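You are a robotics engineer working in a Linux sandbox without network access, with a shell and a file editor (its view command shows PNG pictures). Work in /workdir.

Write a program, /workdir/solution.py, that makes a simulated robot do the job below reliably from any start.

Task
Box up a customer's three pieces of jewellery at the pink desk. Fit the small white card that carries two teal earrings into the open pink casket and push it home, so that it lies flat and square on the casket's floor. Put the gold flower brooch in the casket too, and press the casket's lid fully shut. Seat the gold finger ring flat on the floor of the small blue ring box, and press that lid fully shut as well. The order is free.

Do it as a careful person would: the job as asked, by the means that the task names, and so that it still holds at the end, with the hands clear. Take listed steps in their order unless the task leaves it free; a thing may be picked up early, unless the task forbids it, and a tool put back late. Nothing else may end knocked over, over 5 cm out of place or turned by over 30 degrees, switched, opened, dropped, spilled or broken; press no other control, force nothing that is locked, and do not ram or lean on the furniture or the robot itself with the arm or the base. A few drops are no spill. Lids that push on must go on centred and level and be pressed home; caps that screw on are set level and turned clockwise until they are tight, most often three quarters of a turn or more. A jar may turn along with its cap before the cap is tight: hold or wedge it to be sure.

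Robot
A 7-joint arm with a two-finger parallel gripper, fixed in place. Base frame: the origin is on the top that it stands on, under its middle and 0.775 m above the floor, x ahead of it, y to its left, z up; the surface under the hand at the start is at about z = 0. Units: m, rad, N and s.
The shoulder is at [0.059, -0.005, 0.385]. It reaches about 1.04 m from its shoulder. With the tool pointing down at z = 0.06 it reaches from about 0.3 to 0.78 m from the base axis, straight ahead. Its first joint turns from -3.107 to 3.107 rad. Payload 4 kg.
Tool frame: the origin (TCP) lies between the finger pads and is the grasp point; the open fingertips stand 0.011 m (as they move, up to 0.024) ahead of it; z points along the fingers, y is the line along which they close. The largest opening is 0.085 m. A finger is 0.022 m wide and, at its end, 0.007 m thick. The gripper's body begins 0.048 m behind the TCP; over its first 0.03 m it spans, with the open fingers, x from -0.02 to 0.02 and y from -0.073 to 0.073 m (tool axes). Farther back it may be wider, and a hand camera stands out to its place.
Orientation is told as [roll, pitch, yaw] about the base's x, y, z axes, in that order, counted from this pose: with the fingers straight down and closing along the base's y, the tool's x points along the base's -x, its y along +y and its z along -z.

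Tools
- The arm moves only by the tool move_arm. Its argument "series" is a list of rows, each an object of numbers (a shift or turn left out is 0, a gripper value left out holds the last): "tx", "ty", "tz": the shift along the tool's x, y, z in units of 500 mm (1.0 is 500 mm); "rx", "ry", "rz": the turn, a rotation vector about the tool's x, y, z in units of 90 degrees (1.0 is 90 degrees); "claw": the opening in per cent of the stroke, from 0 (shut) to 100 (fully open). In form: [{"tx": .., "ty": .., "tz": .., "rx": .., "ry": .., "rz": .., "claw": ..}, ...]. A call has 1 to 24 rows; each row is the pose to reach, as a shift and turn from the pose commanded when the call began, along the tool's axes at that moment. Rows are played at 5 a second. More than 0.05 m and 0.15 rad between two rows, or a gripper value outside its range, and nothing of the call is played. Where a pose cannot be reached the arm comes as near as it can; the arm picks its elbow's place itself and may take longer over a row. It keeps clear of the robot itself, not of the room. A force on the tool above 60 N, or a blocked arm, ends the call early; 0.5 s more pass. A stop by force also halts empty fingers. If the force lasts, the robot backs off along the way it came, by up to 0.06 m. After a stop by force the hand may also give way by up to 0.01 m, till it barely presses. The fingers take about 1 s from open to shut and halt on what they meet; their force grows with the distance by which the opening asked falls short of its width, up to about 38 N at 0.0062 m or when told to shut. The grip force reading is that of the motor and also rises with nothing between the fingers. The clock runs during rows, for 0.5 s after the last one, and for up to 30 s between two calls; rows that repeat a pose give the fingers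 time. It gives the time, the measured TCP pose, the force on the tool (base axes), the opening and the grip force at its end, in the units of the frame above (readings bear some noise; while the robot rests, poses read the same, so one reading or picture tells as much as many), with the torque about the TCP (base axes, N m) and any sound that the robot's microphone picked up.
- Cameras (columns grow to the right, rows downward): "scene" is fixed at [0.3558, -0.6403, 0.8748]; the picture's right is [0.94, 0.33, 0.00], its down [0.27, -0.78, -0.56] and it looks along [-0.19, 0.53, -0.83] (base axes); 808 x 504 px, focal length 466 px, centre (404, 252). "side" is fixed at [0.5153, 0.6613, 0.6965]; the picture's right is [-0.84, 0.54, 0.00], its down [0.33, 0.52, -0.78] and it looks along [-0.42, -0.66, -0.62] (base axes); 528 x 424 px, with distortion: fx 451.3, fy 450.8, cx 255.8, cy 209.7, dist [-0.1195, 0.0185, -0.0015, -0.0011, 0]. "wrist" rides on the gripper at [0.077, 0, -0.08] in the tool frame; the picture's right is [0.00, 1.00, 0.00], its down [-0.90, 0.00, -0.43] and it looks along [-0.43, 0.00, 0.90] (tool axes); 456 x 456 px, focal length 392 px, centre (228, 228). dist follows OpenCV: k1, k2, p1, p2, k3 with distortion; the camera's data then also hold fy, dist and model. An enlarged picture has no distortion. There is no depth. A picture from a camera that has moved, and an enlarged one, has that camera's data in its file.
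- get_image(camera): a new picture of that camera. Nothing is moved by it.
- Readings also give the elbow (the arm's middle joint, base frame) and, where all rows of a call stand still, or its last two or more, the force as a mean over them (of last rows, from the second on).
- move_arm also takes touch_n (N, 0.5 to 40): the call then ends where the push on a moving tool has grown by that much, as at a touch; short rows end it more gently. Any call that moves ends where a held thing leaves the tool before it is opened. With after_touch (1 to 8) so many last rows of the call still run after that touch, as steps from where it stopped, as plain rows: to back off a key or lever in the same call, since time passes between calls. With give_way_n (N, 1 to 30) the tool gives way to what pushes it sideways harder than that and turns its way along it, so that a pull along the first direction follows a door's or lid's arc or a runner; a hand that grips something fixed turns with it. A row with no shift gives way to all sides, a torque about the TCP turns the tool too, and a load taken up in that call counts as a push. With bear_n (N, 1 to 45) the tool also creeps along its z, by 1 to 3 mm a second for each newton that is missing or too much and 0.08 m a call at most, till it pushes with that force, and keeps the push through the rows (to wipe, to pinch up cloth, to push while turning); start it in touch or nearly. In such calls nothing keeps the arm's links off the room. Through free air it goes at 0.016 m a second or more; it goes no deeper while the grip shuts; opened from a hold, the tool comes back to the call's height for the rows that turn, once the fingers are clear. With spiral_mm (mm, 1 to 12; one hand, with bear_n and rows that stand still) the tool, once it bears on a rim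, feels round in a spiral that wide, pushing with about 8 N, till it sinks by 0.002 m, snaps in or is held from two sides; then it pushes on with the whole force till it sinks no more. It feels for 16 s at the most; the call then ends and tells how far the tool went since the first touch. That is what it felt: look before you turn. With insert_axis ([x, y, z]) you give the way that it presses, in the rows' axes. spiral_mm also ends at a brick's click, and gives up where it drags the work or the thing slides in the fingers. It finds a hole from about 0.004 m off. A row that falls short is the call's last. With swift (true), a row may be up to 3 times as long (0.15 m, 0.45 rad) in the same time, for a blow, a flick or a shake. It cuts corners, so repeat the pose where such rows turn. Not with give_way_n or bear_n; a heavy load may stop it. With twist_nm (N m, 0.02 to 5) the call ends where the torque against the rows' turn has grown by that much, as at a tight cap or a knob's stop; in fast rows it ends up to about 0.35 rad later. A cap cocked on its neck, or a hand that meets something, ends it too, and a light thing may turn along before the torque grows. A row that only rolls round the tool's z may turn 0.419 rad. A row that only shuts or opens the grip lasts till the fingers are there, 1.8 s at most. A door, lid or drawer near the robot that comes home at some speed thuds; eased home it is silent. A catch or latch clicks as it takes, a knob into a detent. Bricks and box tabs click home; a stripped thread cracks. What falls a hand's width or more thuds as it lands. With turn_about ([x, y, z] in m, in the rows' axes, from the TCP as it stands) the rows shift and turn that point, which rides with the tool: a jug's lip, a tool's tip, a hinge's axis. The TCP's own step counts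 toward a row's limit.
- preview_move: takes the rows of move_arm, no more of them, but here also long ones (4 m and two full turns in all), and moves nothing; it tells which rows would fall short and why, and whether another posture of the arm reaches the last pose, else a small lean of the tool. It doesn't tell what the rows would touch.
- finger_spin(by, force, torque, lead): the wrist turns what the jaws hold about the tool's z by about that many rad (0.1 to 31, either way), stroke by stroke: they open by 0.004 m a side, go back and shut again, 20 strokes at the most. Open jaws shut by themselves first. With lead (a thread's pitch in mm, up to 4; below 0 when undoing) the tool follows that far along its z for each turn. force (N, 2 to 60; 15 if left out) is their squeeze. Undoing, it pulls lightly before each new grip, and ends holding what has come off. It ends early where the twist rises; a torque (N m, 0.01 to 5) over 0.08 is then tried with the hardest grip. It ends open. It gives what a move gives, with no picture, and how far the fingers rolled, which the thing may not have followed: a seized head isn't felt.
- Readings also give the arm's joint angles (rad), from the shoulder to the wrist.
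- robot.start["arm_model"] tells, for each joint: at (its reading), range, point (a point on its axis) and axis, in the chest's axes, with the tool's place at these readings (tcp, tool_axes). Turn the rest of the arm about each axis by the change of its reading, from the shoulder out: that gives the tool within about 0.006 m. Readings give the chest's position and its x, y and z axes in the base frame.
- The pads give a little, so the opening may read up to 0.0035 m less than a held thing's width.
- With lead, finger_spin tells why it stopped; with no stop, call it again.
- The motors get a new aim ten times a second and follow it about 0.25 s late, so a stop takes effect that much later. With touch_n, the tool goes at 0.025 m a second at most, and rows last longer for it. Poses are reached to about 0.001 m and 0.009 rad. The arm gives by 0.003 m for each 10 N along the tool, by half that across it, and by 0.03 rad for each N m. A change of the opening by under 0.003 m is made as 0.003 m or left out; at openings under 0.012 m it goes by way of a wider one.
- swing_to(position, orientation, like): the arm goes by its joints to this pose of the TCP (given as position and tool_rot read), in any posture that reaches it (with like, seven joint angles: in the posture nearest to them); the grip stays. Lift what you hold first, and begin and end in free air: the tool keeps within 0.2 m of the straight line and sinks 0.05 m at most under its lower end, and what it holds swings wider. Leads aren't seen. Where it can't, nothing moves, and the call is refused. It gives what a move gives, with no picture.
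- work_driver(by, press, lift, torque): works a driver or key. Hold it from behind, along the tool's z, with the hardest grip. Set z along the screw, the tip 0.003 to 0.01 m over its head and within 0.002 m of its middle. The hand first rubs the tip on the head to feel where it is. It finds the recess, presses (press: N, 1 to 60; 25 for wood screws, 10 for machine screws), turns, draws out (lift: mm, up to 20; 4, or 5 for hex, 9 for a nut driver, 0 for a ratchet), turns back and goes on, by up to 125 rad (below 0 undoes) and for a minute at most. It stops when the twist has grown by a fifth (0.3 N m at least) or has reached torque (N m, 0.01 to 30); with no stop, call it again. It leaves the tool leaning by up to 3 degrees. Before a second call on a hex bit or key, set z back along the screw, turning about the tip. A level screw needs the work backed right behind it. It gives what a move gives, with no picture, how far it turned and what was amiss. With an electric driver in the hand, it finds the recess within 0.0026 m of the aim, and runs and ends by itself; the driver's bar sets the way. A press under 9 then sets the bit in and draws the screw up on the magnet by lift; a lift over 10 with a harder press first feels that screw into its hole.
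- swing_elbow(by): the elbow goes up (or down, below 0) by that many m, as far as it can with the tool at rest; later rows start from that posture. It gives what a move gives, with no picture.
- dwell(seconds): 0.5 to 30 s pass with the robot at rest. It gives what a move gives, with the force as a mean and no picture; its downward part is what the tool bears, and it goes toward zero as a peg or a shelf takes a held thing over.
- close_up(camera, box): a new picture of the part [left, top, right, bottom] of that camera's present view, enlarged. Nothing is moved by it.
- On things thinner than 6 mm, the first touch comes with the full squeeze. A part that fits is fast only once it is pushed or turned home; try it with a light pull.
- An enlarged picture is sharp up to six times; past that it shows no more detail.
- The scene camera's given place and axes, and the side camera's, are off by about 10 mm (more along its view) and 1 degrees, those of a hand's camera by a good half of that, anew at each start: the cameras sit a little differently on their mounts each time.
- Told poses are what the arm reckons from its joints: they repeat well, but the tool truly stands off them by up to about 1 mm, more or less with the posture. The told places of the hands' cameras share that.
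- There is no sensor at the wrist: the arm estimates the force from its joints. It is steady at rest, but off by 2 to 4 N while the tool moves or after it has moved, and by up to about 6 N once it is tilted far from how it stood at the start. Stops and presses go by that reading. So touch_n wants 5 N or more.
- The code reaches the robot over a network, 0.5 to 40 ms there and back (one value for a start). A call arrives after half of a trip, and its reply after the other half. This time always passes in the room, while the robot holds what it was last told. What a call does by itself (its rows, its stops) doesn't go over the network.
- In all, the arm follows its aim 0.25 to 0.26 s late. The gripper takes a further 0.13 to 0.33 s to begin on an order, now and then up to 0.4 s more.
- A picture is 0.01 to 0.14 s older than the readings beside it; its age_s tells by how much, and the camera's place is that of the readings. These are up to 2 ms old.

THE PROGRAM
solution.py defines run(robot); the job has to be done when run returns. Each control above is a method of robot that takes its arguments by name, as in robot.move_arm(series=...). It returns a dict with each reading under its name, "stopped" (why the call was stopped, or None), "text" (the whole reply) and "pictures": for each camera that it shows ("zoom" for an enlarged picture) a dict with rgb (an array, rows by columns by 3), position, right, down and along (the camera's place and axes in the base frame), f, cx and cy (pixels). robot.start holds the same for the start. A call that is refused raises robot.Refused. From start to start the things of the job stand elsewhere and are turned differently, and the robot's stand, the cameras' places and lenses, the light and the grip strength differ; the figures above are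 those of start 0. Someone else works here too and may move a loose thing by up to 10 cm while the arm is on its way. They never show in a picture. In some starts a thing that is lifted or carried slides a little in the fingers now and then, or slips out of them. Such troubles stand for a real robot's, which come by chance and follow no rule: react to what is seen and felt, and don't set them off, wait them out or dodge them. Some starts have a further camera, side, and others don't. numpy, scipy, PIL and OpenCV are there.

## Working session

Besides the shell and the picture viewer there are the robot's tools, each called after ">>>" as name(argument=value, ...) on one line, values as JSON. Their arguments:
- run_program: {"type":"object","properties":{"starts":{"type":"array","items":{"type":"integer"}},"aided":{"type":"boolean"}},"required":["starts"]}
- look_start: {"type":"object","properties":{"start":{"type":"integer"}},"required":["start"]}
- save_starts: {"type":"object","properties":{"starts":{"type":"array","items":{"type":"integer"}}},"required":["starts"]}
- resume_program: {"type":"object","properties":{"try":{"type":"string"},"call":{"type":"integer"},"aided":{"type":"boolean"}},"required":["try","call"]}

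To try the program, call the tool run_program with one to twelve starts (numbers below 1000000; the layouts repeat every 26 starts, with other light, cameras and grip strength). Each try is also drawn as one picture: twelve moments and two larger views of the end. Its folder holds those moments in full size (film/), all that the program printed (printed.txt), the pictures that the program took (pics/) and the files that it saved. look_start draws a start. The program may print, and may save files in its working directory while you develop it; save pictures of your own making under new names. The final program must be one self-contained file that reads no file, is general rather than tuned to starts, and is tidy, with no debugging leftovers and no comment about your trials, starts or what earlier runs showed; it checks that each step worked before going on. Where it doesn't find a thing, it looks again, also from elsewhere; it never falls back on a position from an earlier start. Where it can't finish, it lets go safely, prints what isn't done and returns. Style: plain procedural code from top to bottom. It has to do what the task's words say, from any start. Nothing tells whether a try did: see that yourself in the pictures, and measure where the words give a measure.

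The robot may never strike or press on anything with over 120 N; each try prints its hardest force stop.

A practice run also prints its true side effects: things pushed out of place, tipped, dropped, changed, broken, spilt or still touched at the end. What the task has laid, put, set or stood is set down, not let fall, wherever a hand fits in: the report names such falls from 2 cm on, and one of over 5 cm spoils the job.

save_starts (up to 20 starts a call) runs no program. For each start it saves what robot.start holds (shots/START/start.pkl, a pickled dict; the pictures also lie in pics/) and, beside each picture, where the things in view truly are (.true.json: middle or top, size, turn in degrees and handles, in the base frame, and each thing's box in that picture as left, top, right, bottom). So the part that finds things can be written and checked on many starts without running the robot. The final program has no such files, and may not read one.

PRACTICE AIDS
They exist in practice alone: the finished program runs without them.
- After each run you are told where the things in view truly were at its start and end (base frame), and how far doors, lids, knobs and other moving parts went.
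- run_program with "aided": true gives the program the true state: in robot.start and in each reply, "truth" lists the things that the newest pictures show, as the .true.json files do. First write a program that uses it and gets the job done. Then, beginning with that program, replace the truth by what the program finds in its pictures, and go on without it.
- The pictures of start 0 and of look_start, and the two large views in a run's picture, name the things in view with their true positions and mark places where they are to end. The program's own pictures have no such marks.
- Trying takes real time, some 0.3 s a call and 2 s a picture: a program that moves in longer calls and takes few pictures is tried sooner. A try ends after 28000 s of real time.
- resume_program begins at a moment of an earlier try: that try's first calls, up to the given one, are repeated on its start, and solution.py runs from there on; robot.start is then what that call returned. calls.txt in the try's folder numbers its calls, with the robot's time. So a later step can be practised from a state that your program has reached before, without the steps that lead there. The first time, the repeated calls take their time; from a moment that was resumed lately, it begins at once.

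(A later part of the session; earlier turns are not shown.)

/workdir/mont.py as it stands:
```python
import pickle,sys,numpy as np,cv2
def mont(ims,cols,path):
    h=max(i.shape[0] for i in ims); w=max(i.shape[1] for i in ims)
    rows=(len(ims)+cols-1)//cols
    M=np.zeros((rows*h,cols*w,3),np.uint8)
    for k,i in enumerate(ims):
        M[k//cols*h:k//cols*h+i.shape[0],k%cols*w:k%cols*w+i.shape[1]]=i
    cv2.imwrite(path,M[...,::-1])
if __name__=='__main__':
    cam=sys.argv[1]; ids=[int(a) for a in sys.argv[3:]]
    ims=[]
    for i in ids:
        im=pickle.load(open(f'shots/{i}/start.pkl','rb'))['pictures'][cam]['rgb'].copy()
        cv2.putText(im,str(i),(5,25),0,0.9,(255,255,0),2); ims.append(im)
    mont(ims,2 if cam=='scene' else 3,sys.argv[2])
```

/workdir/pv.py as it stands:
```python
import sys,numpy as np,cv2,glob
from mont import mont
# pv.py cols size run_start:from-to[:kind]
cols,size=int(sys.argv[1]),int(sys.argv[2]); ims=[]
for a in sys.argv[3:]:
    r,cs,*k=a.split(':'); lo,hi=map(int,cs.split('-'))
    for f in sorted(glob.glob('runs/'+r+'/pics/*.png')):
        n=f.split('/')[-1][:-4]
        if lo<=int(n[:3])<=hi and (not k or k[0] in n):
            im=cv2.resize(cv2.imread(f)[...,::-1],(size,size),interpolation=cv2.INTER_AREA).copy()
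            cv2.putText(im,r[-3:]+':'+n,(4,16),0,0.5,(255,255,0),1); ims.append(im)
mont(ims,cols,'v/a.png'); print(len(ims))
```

>>> run_program(starts=[612,613,614,615,616,617,618,619,620,621,622,623])

```text
start 612: the program ran to its end; ended at 255 s after 190 calls; force stops 0; side effects: none; picture: runs/052_start612/film.png
truly, at the start (base frame, m): drop earring card middle [0.226, -0.291, 0.005], turned -56.0 degrees; pink trinket casket top [0.283, -0.099, 0.024], turned -45.0 degrees; flower brooch middle [0.162, -0.011, 0.005], turned 111.0 degrees; pink trinket casket lid middle [0.327, -0.055, 0.078], turned to 100.0 degrees (shut 0.0, open 100.0); finger ring middle [0.153, -0.271, 0.003], turned 53.0 degrees; blue ring box top [0.403, -0.191, 0.012], turned -135.0 degrees; blue ring box lid middle [0.431, -0.219, 0.043], turned to 100.0 degrees (shut 0.0, open 100.0); owl picture tile middle [0.509, -0.306, 0.14], turned -138.0 degrees; rose picture tile middle [0.586, -0.229, 0.14], turned -127.0 degrees; cash register seven key middle [0.53, -0.403, 0.155], slid to -0.0 (shut 0.0, open 0.003); church picture tile middle [0.431, -0.384, 0.14], turned -133.0 degrees; lace box lid middle [0.492, -0.306, 0.082], turned -133.0 degrees; cash register four key middle [0.5, -0.433, 0.142], slid to -0.0 (shut 0.0, open 0.003); cash register eight key middle [0.559, -0.433, 0.155], slid to -0.0 (shut 0.0, open 0.003); hand gel cap middle [0.569, -0.11, 0.097], turned -135.0 degrees; cash register five key middle [0.529, -0.462, 0.142], slid to -0.0 (shut 0.0, open 0.003)
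truly, at the end (base frame, m): drop earring card middle [0.291, -0.108, 0.029], turned -45.0 degrees; pink trinket casket top [0.283, -0.099, 0.024], turned -45.0 degrees; flower brooch middle [0.257, -0.075, 0.029], turned -31.0 degrees; pink trinket casket lid middle [0.282, -0.099, 0.057], turned to -0.0 degrees (shut 0.0, open 100.0); finger ring middle [0.404, -0.191, 0.015], turned 127.0 degrees; blue ring box top [0.403, -0.191, 0.012], turned -135.0 degrees; blue ring box lid middle [0.403, -0.19, 0.033], turned to -0.0 degrees (shut 0.0, open 100.0); trinket casket middle [0.283, -0.099, 0.02], turned -45.0 degrees; card terminal ok key middle [0.389, -0.031, 0.02], slid to -0.0 (shut 0.0, open 0.003); ring box middle [0.403, -0.191, 0.01], turned -135.0 degrees; card terminal middle [0.442, -0.046, 0.021], turned -127.0 degrees; owl picture tile middle [0.509, -0.306, 0.14], turned -138.0 degrees; size marker middle [0.411, 0.05, 0.009], turned -85.0 degrees; hand gel cap middle [0.569, -0.11, 0.097], turned -135.0 degrees; size marker middle [0.455, 0.026, 0.009], turned -115.0 degrees; church picture tile middle [0.431, -0.384, 0.14], turned -133.0 degrees
truly, parts that move: pink trinket casket lid turns from 0 (shut) to 100 (open) degrees: 100 at the start, -0 to 100 on the way, -0 at the end; blue ring box lid turns from 0 (shut) to 100 (open) degrees: 100 at the start, -0 to 100 on the way, -0 at the end; cash register seven key slides from 0 (shut) to 3 (open) mm: -0 at the start, -0 to -0 on the way, -0 at the end; cash register four key slides from 0 (shut) to 3 (open) mm: -0 at the start, -0 to -0 on the way, -0 at the end; cash register eight key slides from 0 (shut) to 3 (open) mm: -0 at the start, -0 to -0 on the way, -0 at the end; cash register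 five key slides from 0 (shut) to 3 (open) mm: -0 at the start, -0 to -0 on the way, -0 at the end; card terminal ok key slides from 0 (shut) to 3 (open) mm: -0 at the start, -0 to -0 on the way, -0 at the end; cash register one key slides from 0 (shut) to 3 (open) mm: -0 at the start, -0 to -0 on the way, -0 at the end
All three pieces are packed and both lids are shut.

start 613: the program ran to its end; ended at 259 s after 187 calls; force stops 0; side effects: none; picture: runs/052_start613/film.png
truly, at the start (base frame, m): drop earring card middle [-0.001, -0.259, 0.005], turned 126.0 degrees; pink trinket casket top [0.13, -0.27, 0.024], turned -90.0 degrees; flower brooch middle [0.296, -0.197, 0.005], turned -148.0 degrees; pink trinket casket lid middle [0.193, -0.27, 0.078], turned to 100.0 degrees (shut 0.0, open 100.0); finger ring middle [0.155, -0.368, 0.003], turned 48.0 degrees; blue ring box top [0.15, -0.42, 0.012], turned 180.0 degrees; blue ring box lid middle [0.15, -0.46, 0.043], turned to 100.0 degrees (shut 0.0, open 100.0); rose picture tile middle [0.253, -0.576, 0.14], turned -172.0 degrees; owl picture tile middle [0.143, -0.576, 0.14], turned 177.0 degrees; hand gel cap middle [0.324, -0.48, 0.097], turned 180.0 degrees; wire bead necklace middle [0.403, -0.54, 0.163], turned -160.0 degrees; wire bead necklace middle [0.433, -0.476, 0.163], turned 110.0 degrees; wire bead necklace middle [0.424, -0.533, 0.172], turned -160.0 degrees; lace box lid middle [0.132, -0.564, 0.082], turned -178.0 degrees; church picture tile middle [0.033, -0.576, 0.14], turned -178.0 degrees; marker cap middle [0.432, -0.271, 0.164], turned -180.0 degrees
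truly, at the end (base frame, m): drop earring card middle [0.129, -0.281, 0.029], turned 90.0 degrees; pink trinket casket top [0.13, -0.269, 0.024], turned -90.0 degrees; flower brooch middle [0.135, -0.234, 0.029], turned 68.0 degrees; pink trinket casket lid middle [0.13, -0.269, 0.057], turned to -0.0 degrees (shut 0.0, open 100.0); finger ring middle [0.148, -0.421, 0.015], turned 40.0 degrees; blue ring box top [0.149, -0.42, 0.012], turned -180.0 degrees; blue ring box lid middle [0.149, -0.42, 0.033], turned to -0.0 degrees (shut 0.0, open 100.0); trinket casket middle [0.13, -0.269, 0.02], turned -90.0 degrees; card terminal ok key middle [0.253, -0.297, 0.02], slid to -0.0 (shut 0.0, open 0.003); ring box middle [0.149, -0.42, 0.01], turned -180.0 degrees; card terminal middle [0.28, -0.345, 0.021], turned -172.0 degrees; marker cap middle [0.432, -0.271, 0.164], turned -180.0 degrees; owl picture tile middle [0.143, -0.576, 0.14], turned 177.0 degrees; size marker middle [0.326, -0.256, 0.009], turned -130.0 degrees; hand gel cap middle [0.324, -0.48, 0.097], turned 180.0 degrees; size marker middle [0.34, -0.303, 0.009], turned -160.0 degrees
truly, parts that move: pink trinket casket lid turns from 0 (shut) to 100 (open) degrees: 100 at the start, -0 to 100 on the way, -0 at the end; blue ring box lid turns from 0 (shut) to 100 (open) degrees: 100 at the start, -0 to 100 on the way, -0 at the end; card terminal ok key slides from 0 (shut) to 3 (open) mm: -0 at the start, -0 to -0 on the way, -0 at the end; cash register seven key slides from 0 (shut) to 3 (open) mm: -0 at the start, -0 to -0 on the way, -0 at the end; cash register four key slides from 0 (shut) to 3 (open) mm: -0 at the start, -0 to -0 on the way, -0 at the end; cash register eight key slides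 from 0 (shut) to 3 (open) mm: -0 at the start, -0 to -0 on the way, -0 at the end; cash register five key slides from 0 (shut) to 3 (open) mm: -0 at the start, -0 to -0 on the way, -0 at the end; cash register two key slides from 0 (shut) to 3 (open) mm: -0 at the start, -0 to -0 on the way, -0 at the end
All three pieces are packed and both lids are shut.

start 614: the program ran to its end; ended at 263 s after 182 calls; force stops 0; side effects: none; picture: runs/052_start614/film.png
truly, at the start (base frame, m): drop earring card middle [0.224, -0.378, 0.005], turned -30.0 degrees; pink trinket casket top [0.283, -0.099, 0.024], turned -45.0 degrees; flower brooch middle [0.254, 0.313, 0.005], turned 164.0 degrees; pink trinket casket lid middle [0.327, -0.055, 0.078], turned to 100.0 degrees (shut 0.0, open 100.0); finger ring middle [0.262, -0.442, 0.003], turned 42.0 degrees; blue ring box top [0.403, -0.191, 0.012], turned -135.0 degrees; blue ring box lid middle [0.431, -0.219, 0.043], turned to 100.0 degrees (shut 0.0, open 100.0); rose picture tile middle [0.586, -0.229, 0.14], turned -127.0 degrees; owl picture tile middle [0.509, -0.306, 0.14], turned -138.0 degrees; wire bead necklace middle [0.667, -0.097, 0.163], turned -115.0 degrees; hand gel cap middle [0.569, -0.11, 0.097], turned -135.0 degrees; wire bead necklace middle [0.676, -0.077, 0.172], turned -115.0 degrees; wire bead necklace middle [0.643, -0.03, 0.163], turned 155.0 degrees; cash register seven key middle [0.53, -0.403, 0.155], slid to -0.0 (shut 0.0, open 0.003); lace box lid middle [0.492, -0.306, 0.082], turned -133.0 degrees; church picture tile middle [0.431, -0.384, 0.14], turned -133.0 degrees
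truly, at the end (base frame, m): drop earring card middle [0.291, -0.108, 0.029], turned -45.0 degrees; pink trinket casket top [0.283, -0.099, 0.024], turned -45.0 degrees; flower brooch middle [0.261, -0.074, 0.029], turned 67.0 degrees; pink trinket casket lid middle [0.283, -0.099, 0.057], turned to -0.0 degrees (shut 0.0, open 100.0); blue ring box top [0.403, -0.191, 0.012], turned -135.0 degrees; blue ring box lid middle [0.402, -0.19, 0.033], turned to -0.0 degrees (shut 0.0, open 100.0); trinket casket middle [0.283, -0.099, 0.02], turned -45.0 degrees; card terminal ok key middle [0.389, -0.031, 0.02], slid to -0.0 (shut 0.0, open 0.003); ring box middle [0.403, -0.191, 0.01], turned -135.0 degrees; card terminal middle [0.442, -0.046, 0.021], turned -127.0 degrees; marker cap middle [0.497, 0.114, 0.164], turned -135.0 degrees; owl picture tile middle [0.509, -0.306, 0.14], turned -138.0 degrees; size marker middle [0.411, 0.05, 0.009], turned -85.0 degrees; hand gel cap middle [0.569, -0.11, 0.097], turned -135.0 degrees; size marker middle [0.455, 0.026, 0.009], turned -115.0 degrees; church picture tile middle [0.431, -0.384, 0.14], turned -133.0 degrees
truly, parts that move: pink trinket casket lid turns from 0 (shut) to 100 (open) degrees: 100 at the start, -0 to 100 on the way, -0 at the end; blue ring box lid turns from 0 (shut) to 100 (open) degrees: 100 at the start, -0 to 100 on the way, -0 at the end; cash register seven key slides from 0 (shut) to 3 (open) mm: -0 at the start, -0 to -0 on the way, -0 at the end; card terminal ok key slides from 0 (shut) to 3 (open) mm: -0 at the start, -0 to -0 on the way, -0 at the end; cash register four key slides from 0 (shut) to 3 (open) mm: -0 at the start, -0 to -0 on the way, -0 at the end; cash register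 eight key slides from 0 (shut) to 3 (open) mm: -0 at the start, -0 to -0 on the way, -0 at the end; cash register one key slides from 0 (shut) to 3 (open) mm: -0 at the start, -0 to -0 on the way, -0 at the end; cash register five key slides from 0 (shut) to 3 (open) mm: -0 at the start, -0 to -0 on the way, -0 at the end
All three pieces are packed and both lids are shut.

start 615: the program ran to its end; ended at 288 s after 205 calls; force stops 0; side effects: none; picture: runs/052_start615/film.png
truly, at the start (base frame, m): drop earring card middle [0.226, -0.285, 0.005], turned -95.0 degrees; pink trinket casket top [0.283, -0.099, 0.024], turned -45.0 degrees; flower brooch middle [0.263, 0.25, 0.005], turned 77.0 degrees; pink trinket casket lid middle [0.327, -0.055, 0.078], turned to 100.0 degrees (shut 0.0, open 100.0); finger ring middle [0.365, -0.499, 0.003], turned -11.0 degrees; blue ring box top [0.403, -0.191, 0.012], turned -135.0 degrees; blue ring box lid middle [0.431, -0.219, 0.043], turned to 100.0 degrees (shut 0.0, open 100.0); church picture tile middle [0.431, -0.384, 0.14], turned -133.0 degrees; cash register one key middle [0.47, -0.463, 0.129], slid to -0.0 (shut 0.0, open 0.003); cash register four key middle [0.5, -0.433, 0.142], slid to -0.0 (shut 0.0, open 0.003); cash register seven key middle [0.529, -0.403, 0.155], slid to -0.0 (shut 0.0, open 0.003); cash register two key middle [0.499, -0.492, 0.129], slid to -0.0 (shut 0.0, open 0.003); cash register five key middle [0.529, -0.462, 0.142], slid to -0.0 (shut 0.0, open 0.003); owl picture tile middle [0.509, -0.306, 0.14], turned -138.0 degrees; cash register eight key middle [0.559, -0.433, 0.155], slid to -0.0 (shut 0.0, open 0.003); cash register three key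 middle [0.529, -0.521, 0.129], slid to -0.0 (shut 0.0, open 0.003)
truly, at the end (base frame, m): drop earring card middle [0.29, -0.108, 0.029], turned -45.0 degrees; pink trinket casket top [0.283, -0.099, 0.024], turned -45.0 degrees; flower brooch middle [0.259, -0.074, 0.029], turned 4.0 degrees; pink trinket casket lid middle [0.283, -0.099, 0.057], turned to -0.0 degrees (shut 0.0, open 100.0); finger ring middle [0.404, -0.191, 0.015], turned -36.0 degrees; blue ring box top [0.403, -0.191, 0.012], turned -135.0 degrees; blue ring box lid middle [0.403, -0.19, 0.033], turned to -0.0 degrees (shut 0.0, open 100.0); trinket casket middle [0.283, -0.099, 0.02], turned -45.0 degrees; card terminal ok key middle [0.389, -0.031, 0.02], slid to -0.0 (shut 0.0, open 0.003); ring box middle [0.403, -0.191, 0.01], turned -135.0 degrees; card terminal middle [0.442, -0.046, 0.021], turned -127.0 degrees; marker cap middle [0.497, 0.114, 0.164], turned -135.0 degrees; owl picture tile middle [0.509, -0.306, 0.14], turned -138.0 degrees; size marker middle [0.411, 0.05, 0.009], turned -85.0 degrees; hand gel cap middle [0.569, -0.111, 0.097], turned -135.0 degrees; church picture tile middle [0.431, -0.384, 0.14], turned -133.0 degrees
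truly, parts that move: pink trinket casket lid turns from 0 (shut) to 100 (open) degrees: 100 at the start, -0 to 100 on the way, -0 at the end; blue ring box lid turns from 0 (shut) to 100 (open) degrees: 100 at the start, -0 to 100 on the way, -0 at the end; cash register one key slides from 0 (shut) to 3 (open) mm: -0 at the start, -0 to -0 on the way, -0 at the end; cash register four key slides from 0 (shut) to 3 (open) mm: -0 at the start, -0 to -0 on the way, -0 at the end; cash register seven key slides from 0 (shut) to 3 (open) mm: -0 at the start, -0 to -0 on the way, -0 at the end; cash register two key slides from 0 (shut) to 3 (open) mm: -0 at the start, -0 to -0 on the way, -0 at the end; cash register five key slides from 0 (shut) to 3 (open) mm: -0 at the start, -0 to -0 on the way, -0 at the end; cash register eight key slides from 0 (shut) to 3 (open) mm: -0 at the start, -0 to -0 on the way, -0 at the end
All three pieces are packed and both lids are shut.

start 616: the program ran to its end; ended at 266 s after 190 calls; force stops 0; side effects: none; picture: runs/052_start616/film.png
truly, at the start (base frame, m): drop earring card middle [0.301, -0.441, 0.005], turned -145.0 degrees; pink trinket casket top [0.283, -0.099, 0.024], turned -45.0 degrees; flower brooch middle [0.173, 0.049, 0.005], turned 111.0 degrees; pink trinket casket lid middle [0.327, -0.055, 0.078], turned to 100.0 degrees (shut 0.0, open 100.0); finger ring middle [0.185, -0.33, 0.003], turned 53.0 degrees; blue ring box top [0.403, -0.191, 0.012], turned -135.0 degrees; blue ring box lid middle [0.431, -0.219, 0.043], turned to 100.0 degrees (shut 0.0, open 100.0); rose picture tile middle [0.586, -0.229, 0.14], turned -127.0 degrees; owl picture tile middle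 [0.509, -0.306, 0.14], turned -138.0 degrees; hand gel cap middle [0.569, -0.111, 0.097], turned -135.0 degrees; cash register seven key middle [0.529, -0.403, 0.155], slid to -0.0 (shut 0.0, open 0.003); lace box lid middle [0.492, -0.306, 0.082], turned -133.0 degrees; church picture tile middle [0.431, -0.384, 0.14], turned -133.0 degrees; wire bead necklace middle [0.667, -0.097, 0.163], turned -115.0 degrees; wire bead necklace middle [0.676, -0.077, 0.172], turned -115.0 degrees; cash register eight key middle [0.559, -0.433, 0.155], slid to -0.0 (shut 0.0, open 0.003)
truly, at the end (base frame, m): drop earring card middle [0.291, -0.108, 0.029], turned 135.0 degrees; pink trinket casket top [0.283, -0.099, 0.024], turned -45.0 degrees; flower brooch middle [0.261, -0.075, 0.029], turned -23.0 degrees; pink trinket casket lid middle [0.283, -0.099, 0.057], turned to -0.0 degrees (shut 0.0, open 100.0); finger ring middle [0.404, -0.191, 0.015], turned 104.0 degrees; blue ring box top [0.404, -0.191, 0.012], turned -135.0 degrees; blue ring box lid middle [0.403, -0.191, 0.033], turned to -0.0 degrees (shut 0.0, open 100.0); trinket casket middle [0.283, -0.099, 0.02], turned -45.0 degrees; card terminal ok key middle [0.389, -0.031, 0.02], slid to -0.0 (shut 0.0, open 0.003); ring box middle [0.404, -0.191, 0.01], turned -135.0 degrees; card terminal middle [0.442, -0.046, 0.021], turned -127.0 degrees; marker cap middle [0.497, 0.114, 0.164], turned -135.0 degrees; owl picture tile middle [0.51, -0.306, 0.14], turned -138.0 degrees; size marker middle [0.411, 0.05, 0.009], turned -85.0 degrees; hand gel cap middle [0.569, -0.111, 0.097], turned -135.0 degrees; church picture tile middle [0.432, -0.383, 0.14], turned -133.0 degrees
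truly, parts that move: pink trinket casket lid turns from 0 (shut) to 100 (open) degrees: 100 at the start, -0 to 100 on the way, -0 at the end; blue ring box lid turns from 0 (shut) to 100 (open) degrees: 100 at the start, -0 to 100 on the way, -0 at the end; cash register seven key slides from 0 (shut) to 3 (open) mm: -0 at the start, -0 to -0 on the way, -0 at the end; cash register eight key slides from 0 (shut) to 3 (open) mm: -0 at the start, -0 to -0 on the way, -0 at the end; card terminal ok key slides from 0 (shut) to 3 (open) mm: -0 at the start, -0 to -0 on the way, -0 at the end; cash register four key slides from 0 (shut) to 3 (open) mm: -0 at the start, -0 to -0 on the way, -0 at the end; cash register one key slides from 0 (shut) to 3 (open) mm: -0 at the start, -0 to -0 on the way, -0 at the end; cash register two key slides from 0 (shut) to 3 (open) mm: -0 at the start, -0 to -0 on the way, -0 at the end
All three pieces are packed and both lids are shut.

start 617: the program ran to its end; ended at 303 s after 224 calls; force stops 0; side effects: none; picture: runs/052_start617/film.png
truly, at the start (base frame, m): drop earring card middle [0.222, -0.284, 0.005], turned 123.0 degrees; pink trinket casket top [0.283, -0.099, 0.024], turned -45.0 degrees; flower brooch middle [0.255, 0.035, 0.005], turned -34.0 degrees; pink trinket casket lid middle [0.327, -0.055, 0.078], turned to 100.0 degrees (shut 0.0, open 100.0); finger ring middle [0.358, -0.161, 0.003], turned -154.0 degrees; blue ring box top [0.403, -0.191, 0.012], turned -135.0 degrees; blue ring box lid middle [0.431, -0.219, 0.043], turned to 100.0 degrees (shut 0.0, open 100.0); church picture tile middle [0.431, -0.384, 0.14], turned -133.0 degrees; cash register one key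 middle [0.47, -0.463, 0.129], slid to -0.0 (shut 0.0, open 0.003); cash register four key middle [0.5, -0.433, 0.142], slid to -0.0 (shut 0.0, open 0.003); cash register two key middle [0.5, -0.492, 0.129], slid to -0.0 (shut 0.0, open 0.003); cash register seven key middle [0.53, -0.403, 0.155], slid to -0.0 (shut 0.0, open 0.003); cash register five key middle [0.529, -0.462, 0.142], slid to -0.0 (shut 0.0, open 0.003); cash register three key middle [0.529, -0.521, 0.129], slid to -0.0 (shut 0.0, open 0.003); owl picture tile middle [0.509, -0.306, 0.14], turned -138.0 degrees; cash register six key middle [0.559, -0.492, 0.142], slid to -0.0 (shut 0.0, open 0.003)
truly, at the end (base frame, m): drop earring card middle [0.29, -0.108, 0.029], turned 135.0 degrees; pink trinket casket top [0.283, -0.099, 0.024], turned -45.0 degrees; flower brooch middle [0.261, -0.074, 0.029], turned 158.0 degrees; pink trinket casket lid middle [0.283, -0.099, 0.057], turned to -0.0 degrees (shut 0.0, open 100.0); finger ring middle [0.403, -0.19, 0.015], turned -136.0 degrees; blue ring box top [0.403, -0.191, 0.012], turned -135.0 degrees; blue ring box lid middle [0.403, -0.19, 0.033], turned to -0.0 degrees (shut 0.0, open 100.0); trinket casket middle [0.283, -0.099, 0.02], turned -45.0 degrees; card terminal ok key middle [0.389, -0.031, 0.02], slid to -0.0 (shut 0.0, open 0.003); ring box middle [0.403, -0.191, 0.01], turned -135.0 degrees; card terminal middle [0.442, -0.046, 0.021], turned -127.0 degrees; marker cap middle [0.497, 0.114, 0.164], turned -135.0 degrees; size marker middle [0.411, 0.05, 0.009], turned -85.0 degrees; owl picture tile middle [0.509, -0.306, 0.14], turned -138.0 degrees; hand gel cap middle [0.569, -0.11, 0.097], turned -135.0 degrees; size marker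 middle [0.455, 0.026, 0.009], turned -115.0 degrees
truly, parts that move: pink trinket casket lid turns from 0 (shut) to 100 (open) degrees: 100 at the start, -0 to 100 on the way, -0 at the end; blue ring box lid turns from 0 (shut) to 100 (open) degrees: 100 at the start, -0 to 100 on the way, -0 at the end; cash register one key slides from 0 (shut) to 3 (open) mm: -0 at the start, -0 to -0 on the way, -0 at the end; cash register four key slides from 0 (shut) to 3 (open) mm: -0 at the start, -0 to -0 on the way, -0 at the end; cash register two key slides from 0 (shut) to 3 (open) mm: -0 at the start, -0 to -0 on the way, -0 at the end; cash register seven key slides from 0 (shut) to 3 (open) mm: -0 at the start, -0 to -0 on the way, -0 at the end; cash register five key slides from 0 (shut) to 3 (open) mm: -0 at the start, -0 to -0 on the way, -0 at the end; cash register three key slides from 0 (shut) to 3 (open) mm: -0 at the start, -0 to -0 on the way, -0 at the end
pack: the fingers closed to 0 mm, which is not the card
All three pieces are packed and both lids are shut.

start 618: the program ran to its end; ended at 272 s after 187 calls; force stops 0; side effects: none; picture: runs/052_start618/film.png
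truly, at the start (base frame, m): drop earring card middle [0.345, -0.523, 0.005], turned -126.0 degrees; pink trinket casket top [0.283, -0.099, 0.024], turned -45.0 degrees; flower brooch middle [0.22, 0.172, 0.005], turned -145.0 degrees; pink trinket casket lid middle [0.327, -0.055, 0.078], turned to 100.0 degrees (shut 0.0, open 100.0); finger ring middle [0.288, -0.209, 0.003], turned -123.0 degrees; blue ring box top [0.403, -0.191, 0.012], turned -135.0 degrees; blue ring box lid middle [0.431, -0.219, 0.043], turned to 100.0 degrees (shut 0.0, open 100.0); marker cap middle [0.497, 0.114, 0.164], turned -135.0 degrees; pompom pen middle [0.508, 0.153, 0.103], turned -135.0 degrees; wire bead necklace middle [0.643, -0.03, 0.163], turned 155.0 degrees; marker pen middle [0.497, 0.114, 0.087], turned -135.0 degrees; pencil middle [0.527, 0.124, 0.079], turned -135.0 degrees; wire bead necklace middle [0.7, -0.026, 0.181], turned 65.0 degrees; wire bead necklace middle [0.676, -0.077, 0.172], turned -115.0 degrees; wire bead necklace middle [0.709, -0.006, 0.181], turned 65.0 degrees; hand gel cap middle [0.569, -0.111, 0.097], turned -135.0 degrees
truly, at the end (base frame, m): drop earring card middle [0.29, -0.108, 0.029], turned 135.0 degrees; pink trinket casket top [0.283, -0.099, 0.024], turned -45.0 degrees; flower brooch middle [0.257, -0.074, 0.029], turned 114.0 degrees; pink trinket casket lid middle [0.283, -0.099, 0.057], turned to -0.0 degrees (shut 0.0, open 100.0); finger ring middle [0.402, -0.189, 0.015], turned -107.0 degrees; blue ring box top [0.403, -0.19, 0.012], turned -135.0 degrees; blue ring box lid middle [0.402, -0.19, 0.033], turned to -0.0 degrees (shut 0.0, open 100.0); trinket casket middle [0.283, -0.099, 0.02], turned -45.0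 degrees; card terminal ok key middle [0.389, -0.031, 0.02], slid to -0.0 (shut 0.0, open 0.003); ring box middle [0.403, -0.19, 0.01], turned -135.0 degrees; card terminal middle [0.442, -0.046, 0.021], turned -127.0 degrees; marker cap middle [0.497, 0.114, 0.164], turned -135.0 degrees; owl picture tile middle [0.509, -0.306, 0.14], turned -138.0 degrees; size marker middle [0.411, 0.05, 0.009], turned -85.0 degrees; hand gel cap middle [0.569, -0.111, 0.097], turned -135.0 degrees; size marker middle [0.455, 0.026, 0.009], turned -115.0 degrees
truly, parts that move: pink trinket casket lid turns from 0 (shut) to 100 (open) degrees: 100 at the start, -0 to 100 on the way, -0 at the end; blue ring box lid turns from 0 (shut) to 100 (open) degrees: 100 at the start, -0 to 100 on the way, -0 at the end; card terminal ok key slides from 0 (shut) to 3 (open) mm: -0 at the start, -0 to -0 on the way, -0 at the end; cash register seven key slides from 0 (shut) to 3 (open) mm: -0 at the start, -0 to -0 on the way, -0 at the end; cash register four key slides from 0 (shut) to 3 (open) mm: -0 at the start, -0 to -0 on the way, -0 at the end; cash register eight key slides from 0 (shut) to 3 (open) mm: -0 at the start, -0 to -0 on the way, -0 at the end; cash register one key slides from 0 (shut) to 3 (open) mm: -0 at the start, -0 to -0 on the way, -0 at the end; cash register two key slides from 0 (shut) to 3 (open) mm: -0 at the start, -0 to -0 on the way, -0 at the end
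All three pieces are packed and both lids are shut.

start 619: the program ran to its end; ended at 255 s after 184 calls; force stops 0; side effects: none; picture: runs/052_start619/film.png
truly, at the start (base frame, m): drop earring card middle [0.199, -0.361, 0.005], turned -147.0 degrees; pink trinket casket top [0.283, -0.099, 0.024], turned -45.0 degrees; flower brooch middle [0.288, 0.219, 0.005], turned -67.0 degrees; pink trinket casket lid middle [0.327, -0.055, 0.078], turned to 100.0 degrees (shut 0.0, open 100.0); finger ring middle [0.313, -0.269, 0.003], turned -165.0 degrees; blue ring box top [0.403, -0.191, 0.012], turned -135.0 degrees; blue ring box lid middle [0.431, -0.219, 0.043], turned to 100.0 degrees (shut 0.0, open 100.0); marker cap middle [0.497, 0.114, 0.164], turned -135.0 degrees; pompom pen middle [0.508, 0.153, 0.103], turned -135.0 degrees; wire bead necklace middle [0.643, -0.03, 0.163], turned 155.0 degrees; pencil middle [0.527, 0.124, 0.079], turned -135.0 degrees; marker pen middle [0.497, 0.114, 0.087], turned -135.0 degrees; wire bead necklace middle [0.709, -0.006, 0.181], turned 65.0 degrees; wire bead necklace middle [0.7, -0.026, 0.181], turned 65.0 degrees; pen pot middle [0.506, 0.134, 0.055], turned -135.0 degrees; wire bead necklace middle [0.676, -0.077, 0.172], turned -115.0 degrees
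truly, at the end (base frame, m): drop earring card middle [0.291, -0.108, 0.029], turned 135.0 degrees; pink trinket casket top [0.283, -0.099, 0.024], turned -45.0 degrees; flower brooch middle [0.255, -0.076, 0.029], turned -112.0 degrees; pink trinket casket lid middle [0.283, -0.099, 0.057], turned to -0.0 degrees (shut 0.0, open 100.0); finger ring middle [0.403, -0.191, 0.015], turned -133.0 degrees; blue ring box top [0.403, -0.191, 0.012], turned -135.0 degrees; blue ring box lid middle [0.403, -0.191, 0.033], turned to -0.0 degrees (shut 0.0, open 100.0); trinket casket middle [0.283, -0.099, 0.02], turned -45.0 degrees; card terminal ok key middle [0.389, -0.031, 0.02], slid to -0.0 (shut 0.0, open 0.003); ring box middle [0.403, -0.191, 0.01], turned -135.0 degrees; card terminal middle [0.442, -0.046, 0.021], turned -127.0 degrees; marker cap middle [0.497, 0.114, 0.164], turned -135.0 degrees; size marker middle [0.411, 0.05, 0.009], turned -85.0 degrees; owl picture tile middle [0.509, -0.306, 0.14], turned -138.0 degrees; hand gel cap middle [0.569, -0.11, 0.097], turned -135.0 degrees; size marker middle [0.455, 0.026, 0.009], turned -115.0 degrees
truly, parts that move: pink trinket casket lid turns from 0 (shut) to 100 (open) degrees: 100 at the start, -0 to 100 on the way, -0 at the end; blue ring box lid turns from 0 (shut) to 100 (open) degrees: 100 at the start, -0 to 100 on the way, -0 at the end; card terminal ok key slides from 0 (shut) to 3 (open) mm: -0 at the start, -0 to -0 on the way, -0 at the end; cash register seven key slides from 0 (shut) to 3 (open) mm: -0 at the start, -0 to -0 on the way, -0 at the end; cash register four key slides from 0 (shut) to 3 (open) mm: -0 at the start, -0 to -0 on the way, -0 at the end; cash register eight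 key slides from 0 (shut) to 3 (open) mm: -0 at the start, -0 to -0 on the way, -0 at the end; cash register one key slides from 0 (shut) to 3 (open) mm: -0 at the start, -0 to -0 on the way, -0 at the end; cash register two key slides from 0 (shut) to 3 (open) mm: -0 at the start, -0 to -0 on the way, -0 at the end
All three pieces are packed and both lids are shut.

start 620: the program ran to its end; ended at 344 s after 245 calls; force stops 0; side effects: none; picture: runs/052_start620/film.png
truly, at the start (base frame, m): drop earring card middle [0.005, -0.189, 0.005], turned -87.0 degrees; pink trinket casket top [0.13, -0.27, 0.024], turned -90.0 degrees; flower brooch middle [0.234, -0.117, 0.005], turned 170.0 degrees; pink trinket casket lid middle [0.193, -0.27, 0.078], turned to 100.0 degrees (shut 0.0, open 100.0); finger ring middle [0.018, -0.326, 0.003], turned -45.0 degrees; blue ring box top [0.15, -0.42, 0.012], turned 180.0 degrees; blue ring box lid middle [0.15, -0.46, 0.043], turned to 100.0 degrees (shut 0.0, open 100.0); church picture tile middle [0.033, -0.576, 0.14], turned -178.0 degrees; cash register one key middle [0.005, -0.66, 0.129], slid to -0.0 (shut 0.0, open 0.003); cash register four key middle [0.047, -0.66, 0.142], slid to -0.0 (shut 0.0, open 0.003); cash register seven key middle [0.089, -0.66, 0.155], slid to -0.0 (shut 0.0, open 0.003); owl picture tile middle [0.143, -0.576, 0.14], turned 177.0 degrees
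truly, at the end (base frame, m): drop earring card middle [0.129, -0.282, 0.029], turned -90.0 degrees; pink trinket casket top [0.13, -0.27, 0.024], turned -90.0 degrees; flower brooch middle [0.134, -0.234, 0.029], turned 67.0 degrees; pink trinket casket lid middle [0.13, -0.27, 0.057], turned to -0.0 degrees (shut 0.0, open 100.0); finger ring middle [0.15, -0.42, 0.015], turned -120.0 degrees; blue ring box top [0.15, -0.42, 0.012], turned 180.0 degrees; blue ring box lid middle [0.15, -0.42, 0.033], turned to -0.0 degrees (shut 0.0, open 100.0); trinket casket middle [0.13, -0.27, 0.02], turned -90.0 degrees; card terminal ok key middle [0.253, -0.297, 0.02], slid to -0.0 (shut 0.0, open 0.003); ring box middle [0.15, -0.42, 0.01], turned 180.0 degrees; card terminal middle [0.28, -0.345, 0.021], turned -172.0 degrees; marker cap middle [0.432, -0.271, 0.164], turned 180.0 degrees; size marker middle [0.326, -0.256, 0.009], turned -130.0 degrees; owl picture tile middle [0.143, -0.576, 0.14], turned 177.0 degrees; hand gel cap middle [0.324, -0.48, 0.097], turned 180.0 degrees; size marker middle [0.34, -0.303, 0.009], turned -160.0 degrees
truly, parts that move: pink trinket casket lid turns from 0 (shut) to 100 (open) degrees: 100 at the start, -0 to 100 on the way, -0 at the end; blue ring box lid turns from 0 (shut) to 100 (open) degrees: 100 at the start, -0 to 100 on the way, -0 at the end; cash register one key slides from 0 (shut) to 3 (open) mm: -0 at the start, -0 to -0 on the way, -0 at the end; cash register four key slides from 0 (shut) to 3 (open) mm: -0 at the start, -0 to -0 on the way, -0 at the end; cash register seven key slides from 0 (shut) to 3 (open) mm: -0 at the start, -0 to -0 on the way, -0 at the end; pink desk middle drawer slides from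 0 (shut) to 220 (open) mm: 0 at the start, 0 to 0 on the way, 0 at the end; cash register nine key slides from 0 (shut) to 3 (open) mm: -0 at the start, -0 to -0 on the way, -0 at the end; cash register six key slides from 0 (shut) to 3 (open) mm: -0 at the start, -0 to -0 on the way, -0 at the end
pack: the fingers closed to 0 mm, which is not the ring
pack: the arm would not come all the way down
All three pieces are packed and both lids are shut.

start 621: the program ran to its end; ended at 290 s after 209 calls; force stops 0; side effects: none; picture: runs/052_start621/film.png
truly, at the start (base frame, m): drop earring card middle [0.33, 0.24, 0.005], turned -63.0 degrees; pink trinket casket top [0.099, 0.283, 0.024], turned 45.0 degrees; flower brooch middle [-0.085, 0.239, 0.005], turned -40.0 degrees; pink trinket casket lid middle [0.055, 0.327, 0.078], turned to 100.0 degrees (shut 0.0, open 100.0); finger ring middle [0.139, 0.218, 0.003], turned -20.0 degrees; blue ring box top [0.191, 0.403, 0.012], turned -45.0 degrees; blue ring box lid middle [0.219, 0.431, 0.043], turned to 100.0 degrees (shut 0.0, open 100.0); church picture tile middle [0.384, 0.431, 0.14], turned -43.0 degrees; cash register one key middle [0.463, 0.47, 0.129], slid to -0.0 (shut 0.0, open 0.003); cash register four key middle [0.433, 0.5, 0.142], slid to -0.0 (shut 0.0, open 0.003); cash register two key middle [0.492, 0.499, 0.129], slid to -0.0 (shut 0.0, open 0.003); cash register seven key middle [0.403, 0.529, 0.155], slid to -0.0 (shut 0.0, open 0.003); cash register five key middle [0.462, 0.529, 0.142], slid to -0.0 (shut 0.0, open 0.003); owl picture tile middle [0.306, 0.509, 0.14], turned -48.0 degrees; cash register three key middle [0.521, 0.529, 0.129],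 slid to -0.0 (shut 0.0, open 0.003); lace box lid middle [0.306, 0.492, 0.082], turned -43.0 degrees
truly, at the end (base frame, m): drop earring card middle [0.106, 0.29, 0.029], turned -135.0 degrees; pink trinket casket top [0.098, 0.282, 0.024], turned 45.0 degrees; flower brooch middle [0.074, 0.257, 0.029], turned -85.0 degrees; pink trinket casket lid middle [0.098, 0.282, 0.057], turned to -0.0 degrees (shut 0.0, open 100.0); finger ring middle [0.191, 0.404, 0.015], turned -134.0 degrees; blue ring box top [0.191, 0.403, 0.012], turned -45.0 degrees; blue ring box lid middle [0.191, 0.403, 0.033], turned to -0.0 degrees (shut 0.0, open 100.0); trinket casket middle [0.098, 0.282, 0.02], turned 45.0 degrees; card terminal ok key middle [0.031, 0.389, 0.02], slid to -0.0 (shut 0.0, open 0.003); ring box middle [0.191, 0.403, 0.01], turned -45.0 degrees; card terminal middle [0.046, 0.442, 0.021], turned -37.0 degrees; marker cap middle [-0.114, 0.497, 0.164], turned -45.0 degrees; size marker middle [-0.05, 0.411, 0.009], turned 5.0 degrees; owl picture tile middle [0.306, 0.509, 0.14], turned -48.0 degrees; hand gel cap middle [0.111, 0.569, 0.097], turned -45.0 degrees; size marker middle [-0.026, 0.455, 0.009], turned -25.0 degrees
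truly, parts that move: pink trinket casket lid turns from 0 (shut) to 100 (open) degrees: 100 at the start, -0 to 100 on the way, -0 at the end; blue ring box lid turns from 0 (shut) to 100 (open) degrees: 100 at the start, -0 to 100 on the way, -0 at the end; cash register one key slides from 0 (shut) to 3 (open) mm: -0 at the start, -0 to -0 on the way, -0 at the end; cash register four key slides from 0 (shut) to 3 (open) mm: -0 at the start, -0 to -0 on the way, -0 at the end; cash register two key slides from 0 (shut) to 3 (open) mm: -0 at the start, -0 to -0 on the way, -0 at the end; cash register seven key slides from 0 (shut) to 3 (open) mm: -0 at the start, -0 to -0 on the way, -0 at the end; cash register five key slides from 0 (shut) to 3 (open) mm: -0 at the start, -0 to -0 on the way, -0 at the end; cash register three key slides from 0 (shut) to 3 (open) mm: -0 at the start, -0 to -0 on the way, -0 at the end
survey: the fingers did not stand out against the desk
All three pieces are packed and both lids are shut.

start 622: the program ran to its end; ended at 262 s after 190 calls; force stops 0; side effects: none; picture: runs/052_start622/film.png
truly, at the start (base frame, m): drop earring card middle [0.148, -0.221, 0.005], turned 13.0 degrees; pink trinket casket top [0.283, -0.099, 0.024], turned -45.0 degrees; flower brooch middle [0.199, 0.022, 0.005], turned -87.0 degrees; pink trinket casket lid middle [0.327, -0.055, 0.078], turned to 100.0 degrees (shut 0.0, open 100.0); finger ring middle [0.169, -0.356, 0.003], turned -140.0 degrees; blue ring box top [0.403, -0.191, 0.012], turned -135.0 degrees; blue ring box lid middle [0.431, -0.219, 0.043], turned to 100.0 degrees (shut 0.0, open 100.0); owl picture tile middle [0.509, -0.306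, 0.14], turned -138.0 degrees; rose picture tile middle [0.586, -0.229, 0.14], turned -127.0 degrees; lace box lid middle [0.492, -0.306, 0.082], turned -133.0 degrees; cash register seven key middle [0.53, -0.403, 0.155], slid to -0.0 (shut 0.0, open 0.003); hand gel cap middle [0.569, -0.11, 0.097], turned -135.0 degrees; church picture tile middle [0.431, -0.384, 0.14], turned -133.0 degrees; wire bead necklace middle [0.667, -0.097, 0.163], turned -115.0 degrees; cash register eight key middle [0.559, -0.433, 0.155], slid to -0.0 (shut 0.0, open 0.003); cash register four key middle [0.5, -0.433, 0.142], slid to -0.0 (shut 0.0, open 0.003)
truly, at the end (base frame, m): drop earring card middle [0.29, -0.108, 0.029], turned -45.0 degrees; pink trinket casket top [0.283, -0.099, 0.024], turned -45.0 degrees; flower brooch middle [0.259, -0.074, 0.029], turned 140.0 degrees; pink trinket casket lid middle [0.283, -0.099, 0.057], turned to -0.0 degrees (shut 0.0, open 100.0); finger ring middle [0.404, -0.191, 0.015], turned -92.0 degrees; blue ring box top [0.404, -0.191, 0.012], turned -135.0 degrees; blue ring box lid middle [0.403, -0.19, 0.033], turned to -0.0 degrees (shut 0.0, open 100.0); trinket casket middle [0.283, -0.099, 0.02], turned -45.0 degrees; card terminal ok key middle [0.389, -0.031, 0.02], slid to -0.0 (shut 0.0, open 0.003); ring box middle [0.404, -0.191, 0.01], turned -135.0 degrees; card terminal middle [0.442, -0.046, 0.021], turned -127.0 degrees; marker cap middle [0.497, 0.114, 0.164], turned -135.0 degrees; owl picture tile middle [0.509, -0.306, 0.14], turned -138.0 degrees; size marker middle [0.411, 0.05, 0.009], turned -85.0 degrees; hand gel cap middle [0.569, -0.11, 0.097], turned -135.0 degrees; size marker middle [0.455, 0.026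, 0.009], turned -115.0 degrees
truly, parts that move: pink trinket casket lid turns from 0 (shut) to 100 (open) degrees: 100 at the start, -0 to 100 on the way, -0 at the end; blue ring box lid turns from 0 (shut) to 100 (open) degrees: 100 at the start, -0 to 100 on the way, -0 at the end; cash register seven key slides from 0 (shut) to 3 (open) mm: -0 at the start, -0 to -0 on the way, -0 at the end; cash register eight key slides from 0 (shut) to 3 (open) mm: -0 at the start, -0 to -0 on the way, -0 at the end; cash register four key slides from 0 (shut) to 3 (open) mm: -0 at the start, -0 to -0 on the way, -0 at the end; card terminal ok key slides from 0 (shut) to 3 (open) mm: -0 at the start, -0 to -0 on the way, -0 at the end; cash register one key slides from 0 (shut) to 3 (open) mm: -0 at the start, -0 to -0 on the way, -0 at the end; cash register two key slides from 0 (shut) to 3 (open) mm: -0 at the start, -0 to -0 on the way, -0 at the end
All three pieces are packed and both lids are shut.

start 623: the program ran to its end; ended at 331 s after 248 calls; force stops 0; side effects: none; picture: runs/052_start623/film.png
truly, at the start (base frame, m): drop earring card middle [0.265, -0.237, 0.005], turned 112.0 degrees; pink trinket casket top [0.283, -0.099, 0.024], turned -45.0 degrees; flower brooch middle [0.293, 0.243, 0.005], turned -130.0 degrees; pink trinket casket lid middle [0.327, -0.055, 0.078], turned to 100.0 degrees (shut 0.0, open 100.0); finger ring middle [0.416, -0.264, 0.003], turned 176.0 degrees; blue ring box top [0.403, -0.191, 0.012], turned -135.0 degrees; blue ring box lid middle [0.431, -0.219, 0.043], turned to 100.0 degrees (shut 0.0, open 100.0); pompom pen middle [0.508, 0.153, 0.103], turned -135.0 degrees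; marker cap middle [0.497, 0.114, 0.164], turned -135.0 degrees; pencil middle [0.527, 0.124, 0.079], turned -135.0 degrees; marker pen middle [0.497, 0.114, 0.087], turned -135.0 degrees; pen pot middle [0.506, 0.134, 0.055], turned -135.0 degrees; nail varnish middle [0.473, 0.217, 0.04], turned -133.0 degrees; lattice basket middle [0.424, 0.194, 0.061], turned -135.0 degrees; nail varnish middle [0.448, 0.242, 0.04], turned -135.0 degrees; nail varnish middle [0.449, 0.193, 0.04], turned -135.0 degrees
truly, at the end (base frame, m): drop earring card middle [0.291, -0.107, 0.029], turned 135.0 degrees; pink trinket casket top [0.283, -0.099, 0.024], turned -45.0 degrees; flower brooch middle [0.257, -0.074, 0.029], turned 158.0 degrees; pink trinket casket lid middle [0.283, -0.099, 0.057], turned to -0.0 degrees (shut 0.0, open 100.0); blue ring box top [0.4, -0.189, 0.012], turned -135.0 degrees; blue ring box lid middle [0.4, -0.188, 0.033], turned to -0.0 degrees (shut 0.0, open 100.0); trinket casket middle [0.283, -0.099, 0.02], turned -45.0 degrees; card terminal ok key middle [0.389, -0.031, 0.02], slid to -0.0 (shut 0.0, open 0.003); ring box middle [0.4, -0.189, 0.01], turned -135.0 degrees; card terminal middle [0.442, -0.046, 0.021], turned -127.0 degrees; marker cap middle [0.497, 0.114, 0.164], turned -135.0 degrees; owl picture tile middle [0.509, -0.306, 0.14], turned -138.0 degrees; size marker middle [0.411, 0.05, 0.009], turned -85.0 degrees; hand gel cap middle [0.569, -0.111, 0.097], turned -135.0 degrees; size marker middle [0.455, 0.026, 0.009], turned -115.0 degrees; church picture tile middle [0.431, -0.384, 0.14], turned -133.0 degrees
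truly, parts that move: pink trinket casket lid turns from 0 (shut) to 100 (open) degrees: 100 at the start, -0 to 100 on the way, -0 at the end; blue ring box lid turns from 0 (shut) to 100 (open) degrees: 100 at the start, -0 to 100 on the way, -0 at the end; card terminal ok key slides from 0 (shut) to 3 (open) mm: -0 at the start, -0 to -0 on the way, -0 at the end; cash register seven key slides from 0 (shut) to 3 (open) mm: -0 at the start, -0 to -0 on the way, -0 at the end; cash register four key slides from 0 (shut) to 3 (open) mm: -0 at the start, -0 to -0 on the way, -0 at the end; cash register eight key slides from 0 (shut) to 3 (open) mm: -0 at the start, -0 to -0 on the way, -0 at the end; cash register one key slides from 0 (shut) to 3 (open) mm: -0 at the start, -0 to -0 on the way, -0 at the end; cash register two key slides from 0 (shut) to 3 (open) mm: -0 at the start, -0 to -0 on the way, -0 at the end
All three pieces are packed and both lids are shut.
```

```bash
cd /workdir && for s in 614 623; do ls runs/052_start$s/pics/*.png | xargs -n1 basename | tr '\n' ' '; echo; done; python3 pv.py 6 250 052_start614:75-140:zoom 052_start623:75-200:zoom
```

```text
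000_scene.png 000_side.png 000_wrist.png 005_wrist.png 007_wrist.png 010_wrist.png 013_wrist.png 015_wrist.png 017_wrist.png 020_wrist.png 022_wrist.png 026_wrist.png 028_wrist.png 033_wrist.png 038_wrist.png 039_zoom.png 042_wrist.png 043_zoom.png 049_wrist.png 050_zoom.png 057_wrist.png 058_zoom.png 065_wrist.png 066_zoom.png 072_zoom.png 088_wrist.png 089_zoom.png 100_zoom.png 101_zoom.png 108_zoom.png 124_zoom.png 139_zoom.png 147_zoom.png 148_zoom.png 155_zoom.png 156_zoom.png 163_zoom.png 164_zoom.png 170_zoom.png 184_wrist.png 185_zoom.png 197_zoom.png 198_zoom.png 205_zoom.png 
000_scene.png 000_side.png 000_wrist.png 005_wrist.png 008_wrist.png 010_wrist.png 013_wrist.png 015_wrist.png 018_wrist.png 020_wrist.png 025_wrist.png 029_wrist.png 033_wrist.png 035_wrist.png 038_wrist.png 041_wrist.png 042_zoom.png 046_wrist.png 047_zoom.png 053_wrist.png 054_zoom.png 062_wrist.png 063_zoom.png 068_wrist.png 069_zoom.png 075_zoom.png 085_wrist.png 086_zoom.png 090_wrist.png 091_zoom.png 100_zoom.png 101_wrist.png 106_wrist.png 107_zoom.png 114_zoom.png 130_wrist.png 131_zoom.png 132_wrist.png 139_wrist.png 140_zoom.png 148_wrist.png 149_zoom.png 159_zoom.png 160_wrist.png 166_wrist.png 167_zoom.png 168_zoom.png 173_zoom.png 192_zoom.png 207_zoom.png 214_zoom.png 215_zoom.png 223_zoom.png 224_zoom.png 231_zoom.png 232_zoom.png 238_zoom.png 252_wrist.png 253_zoom.png 265_zoom.png 266_zoom.png 273_zoom.png 
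20
```

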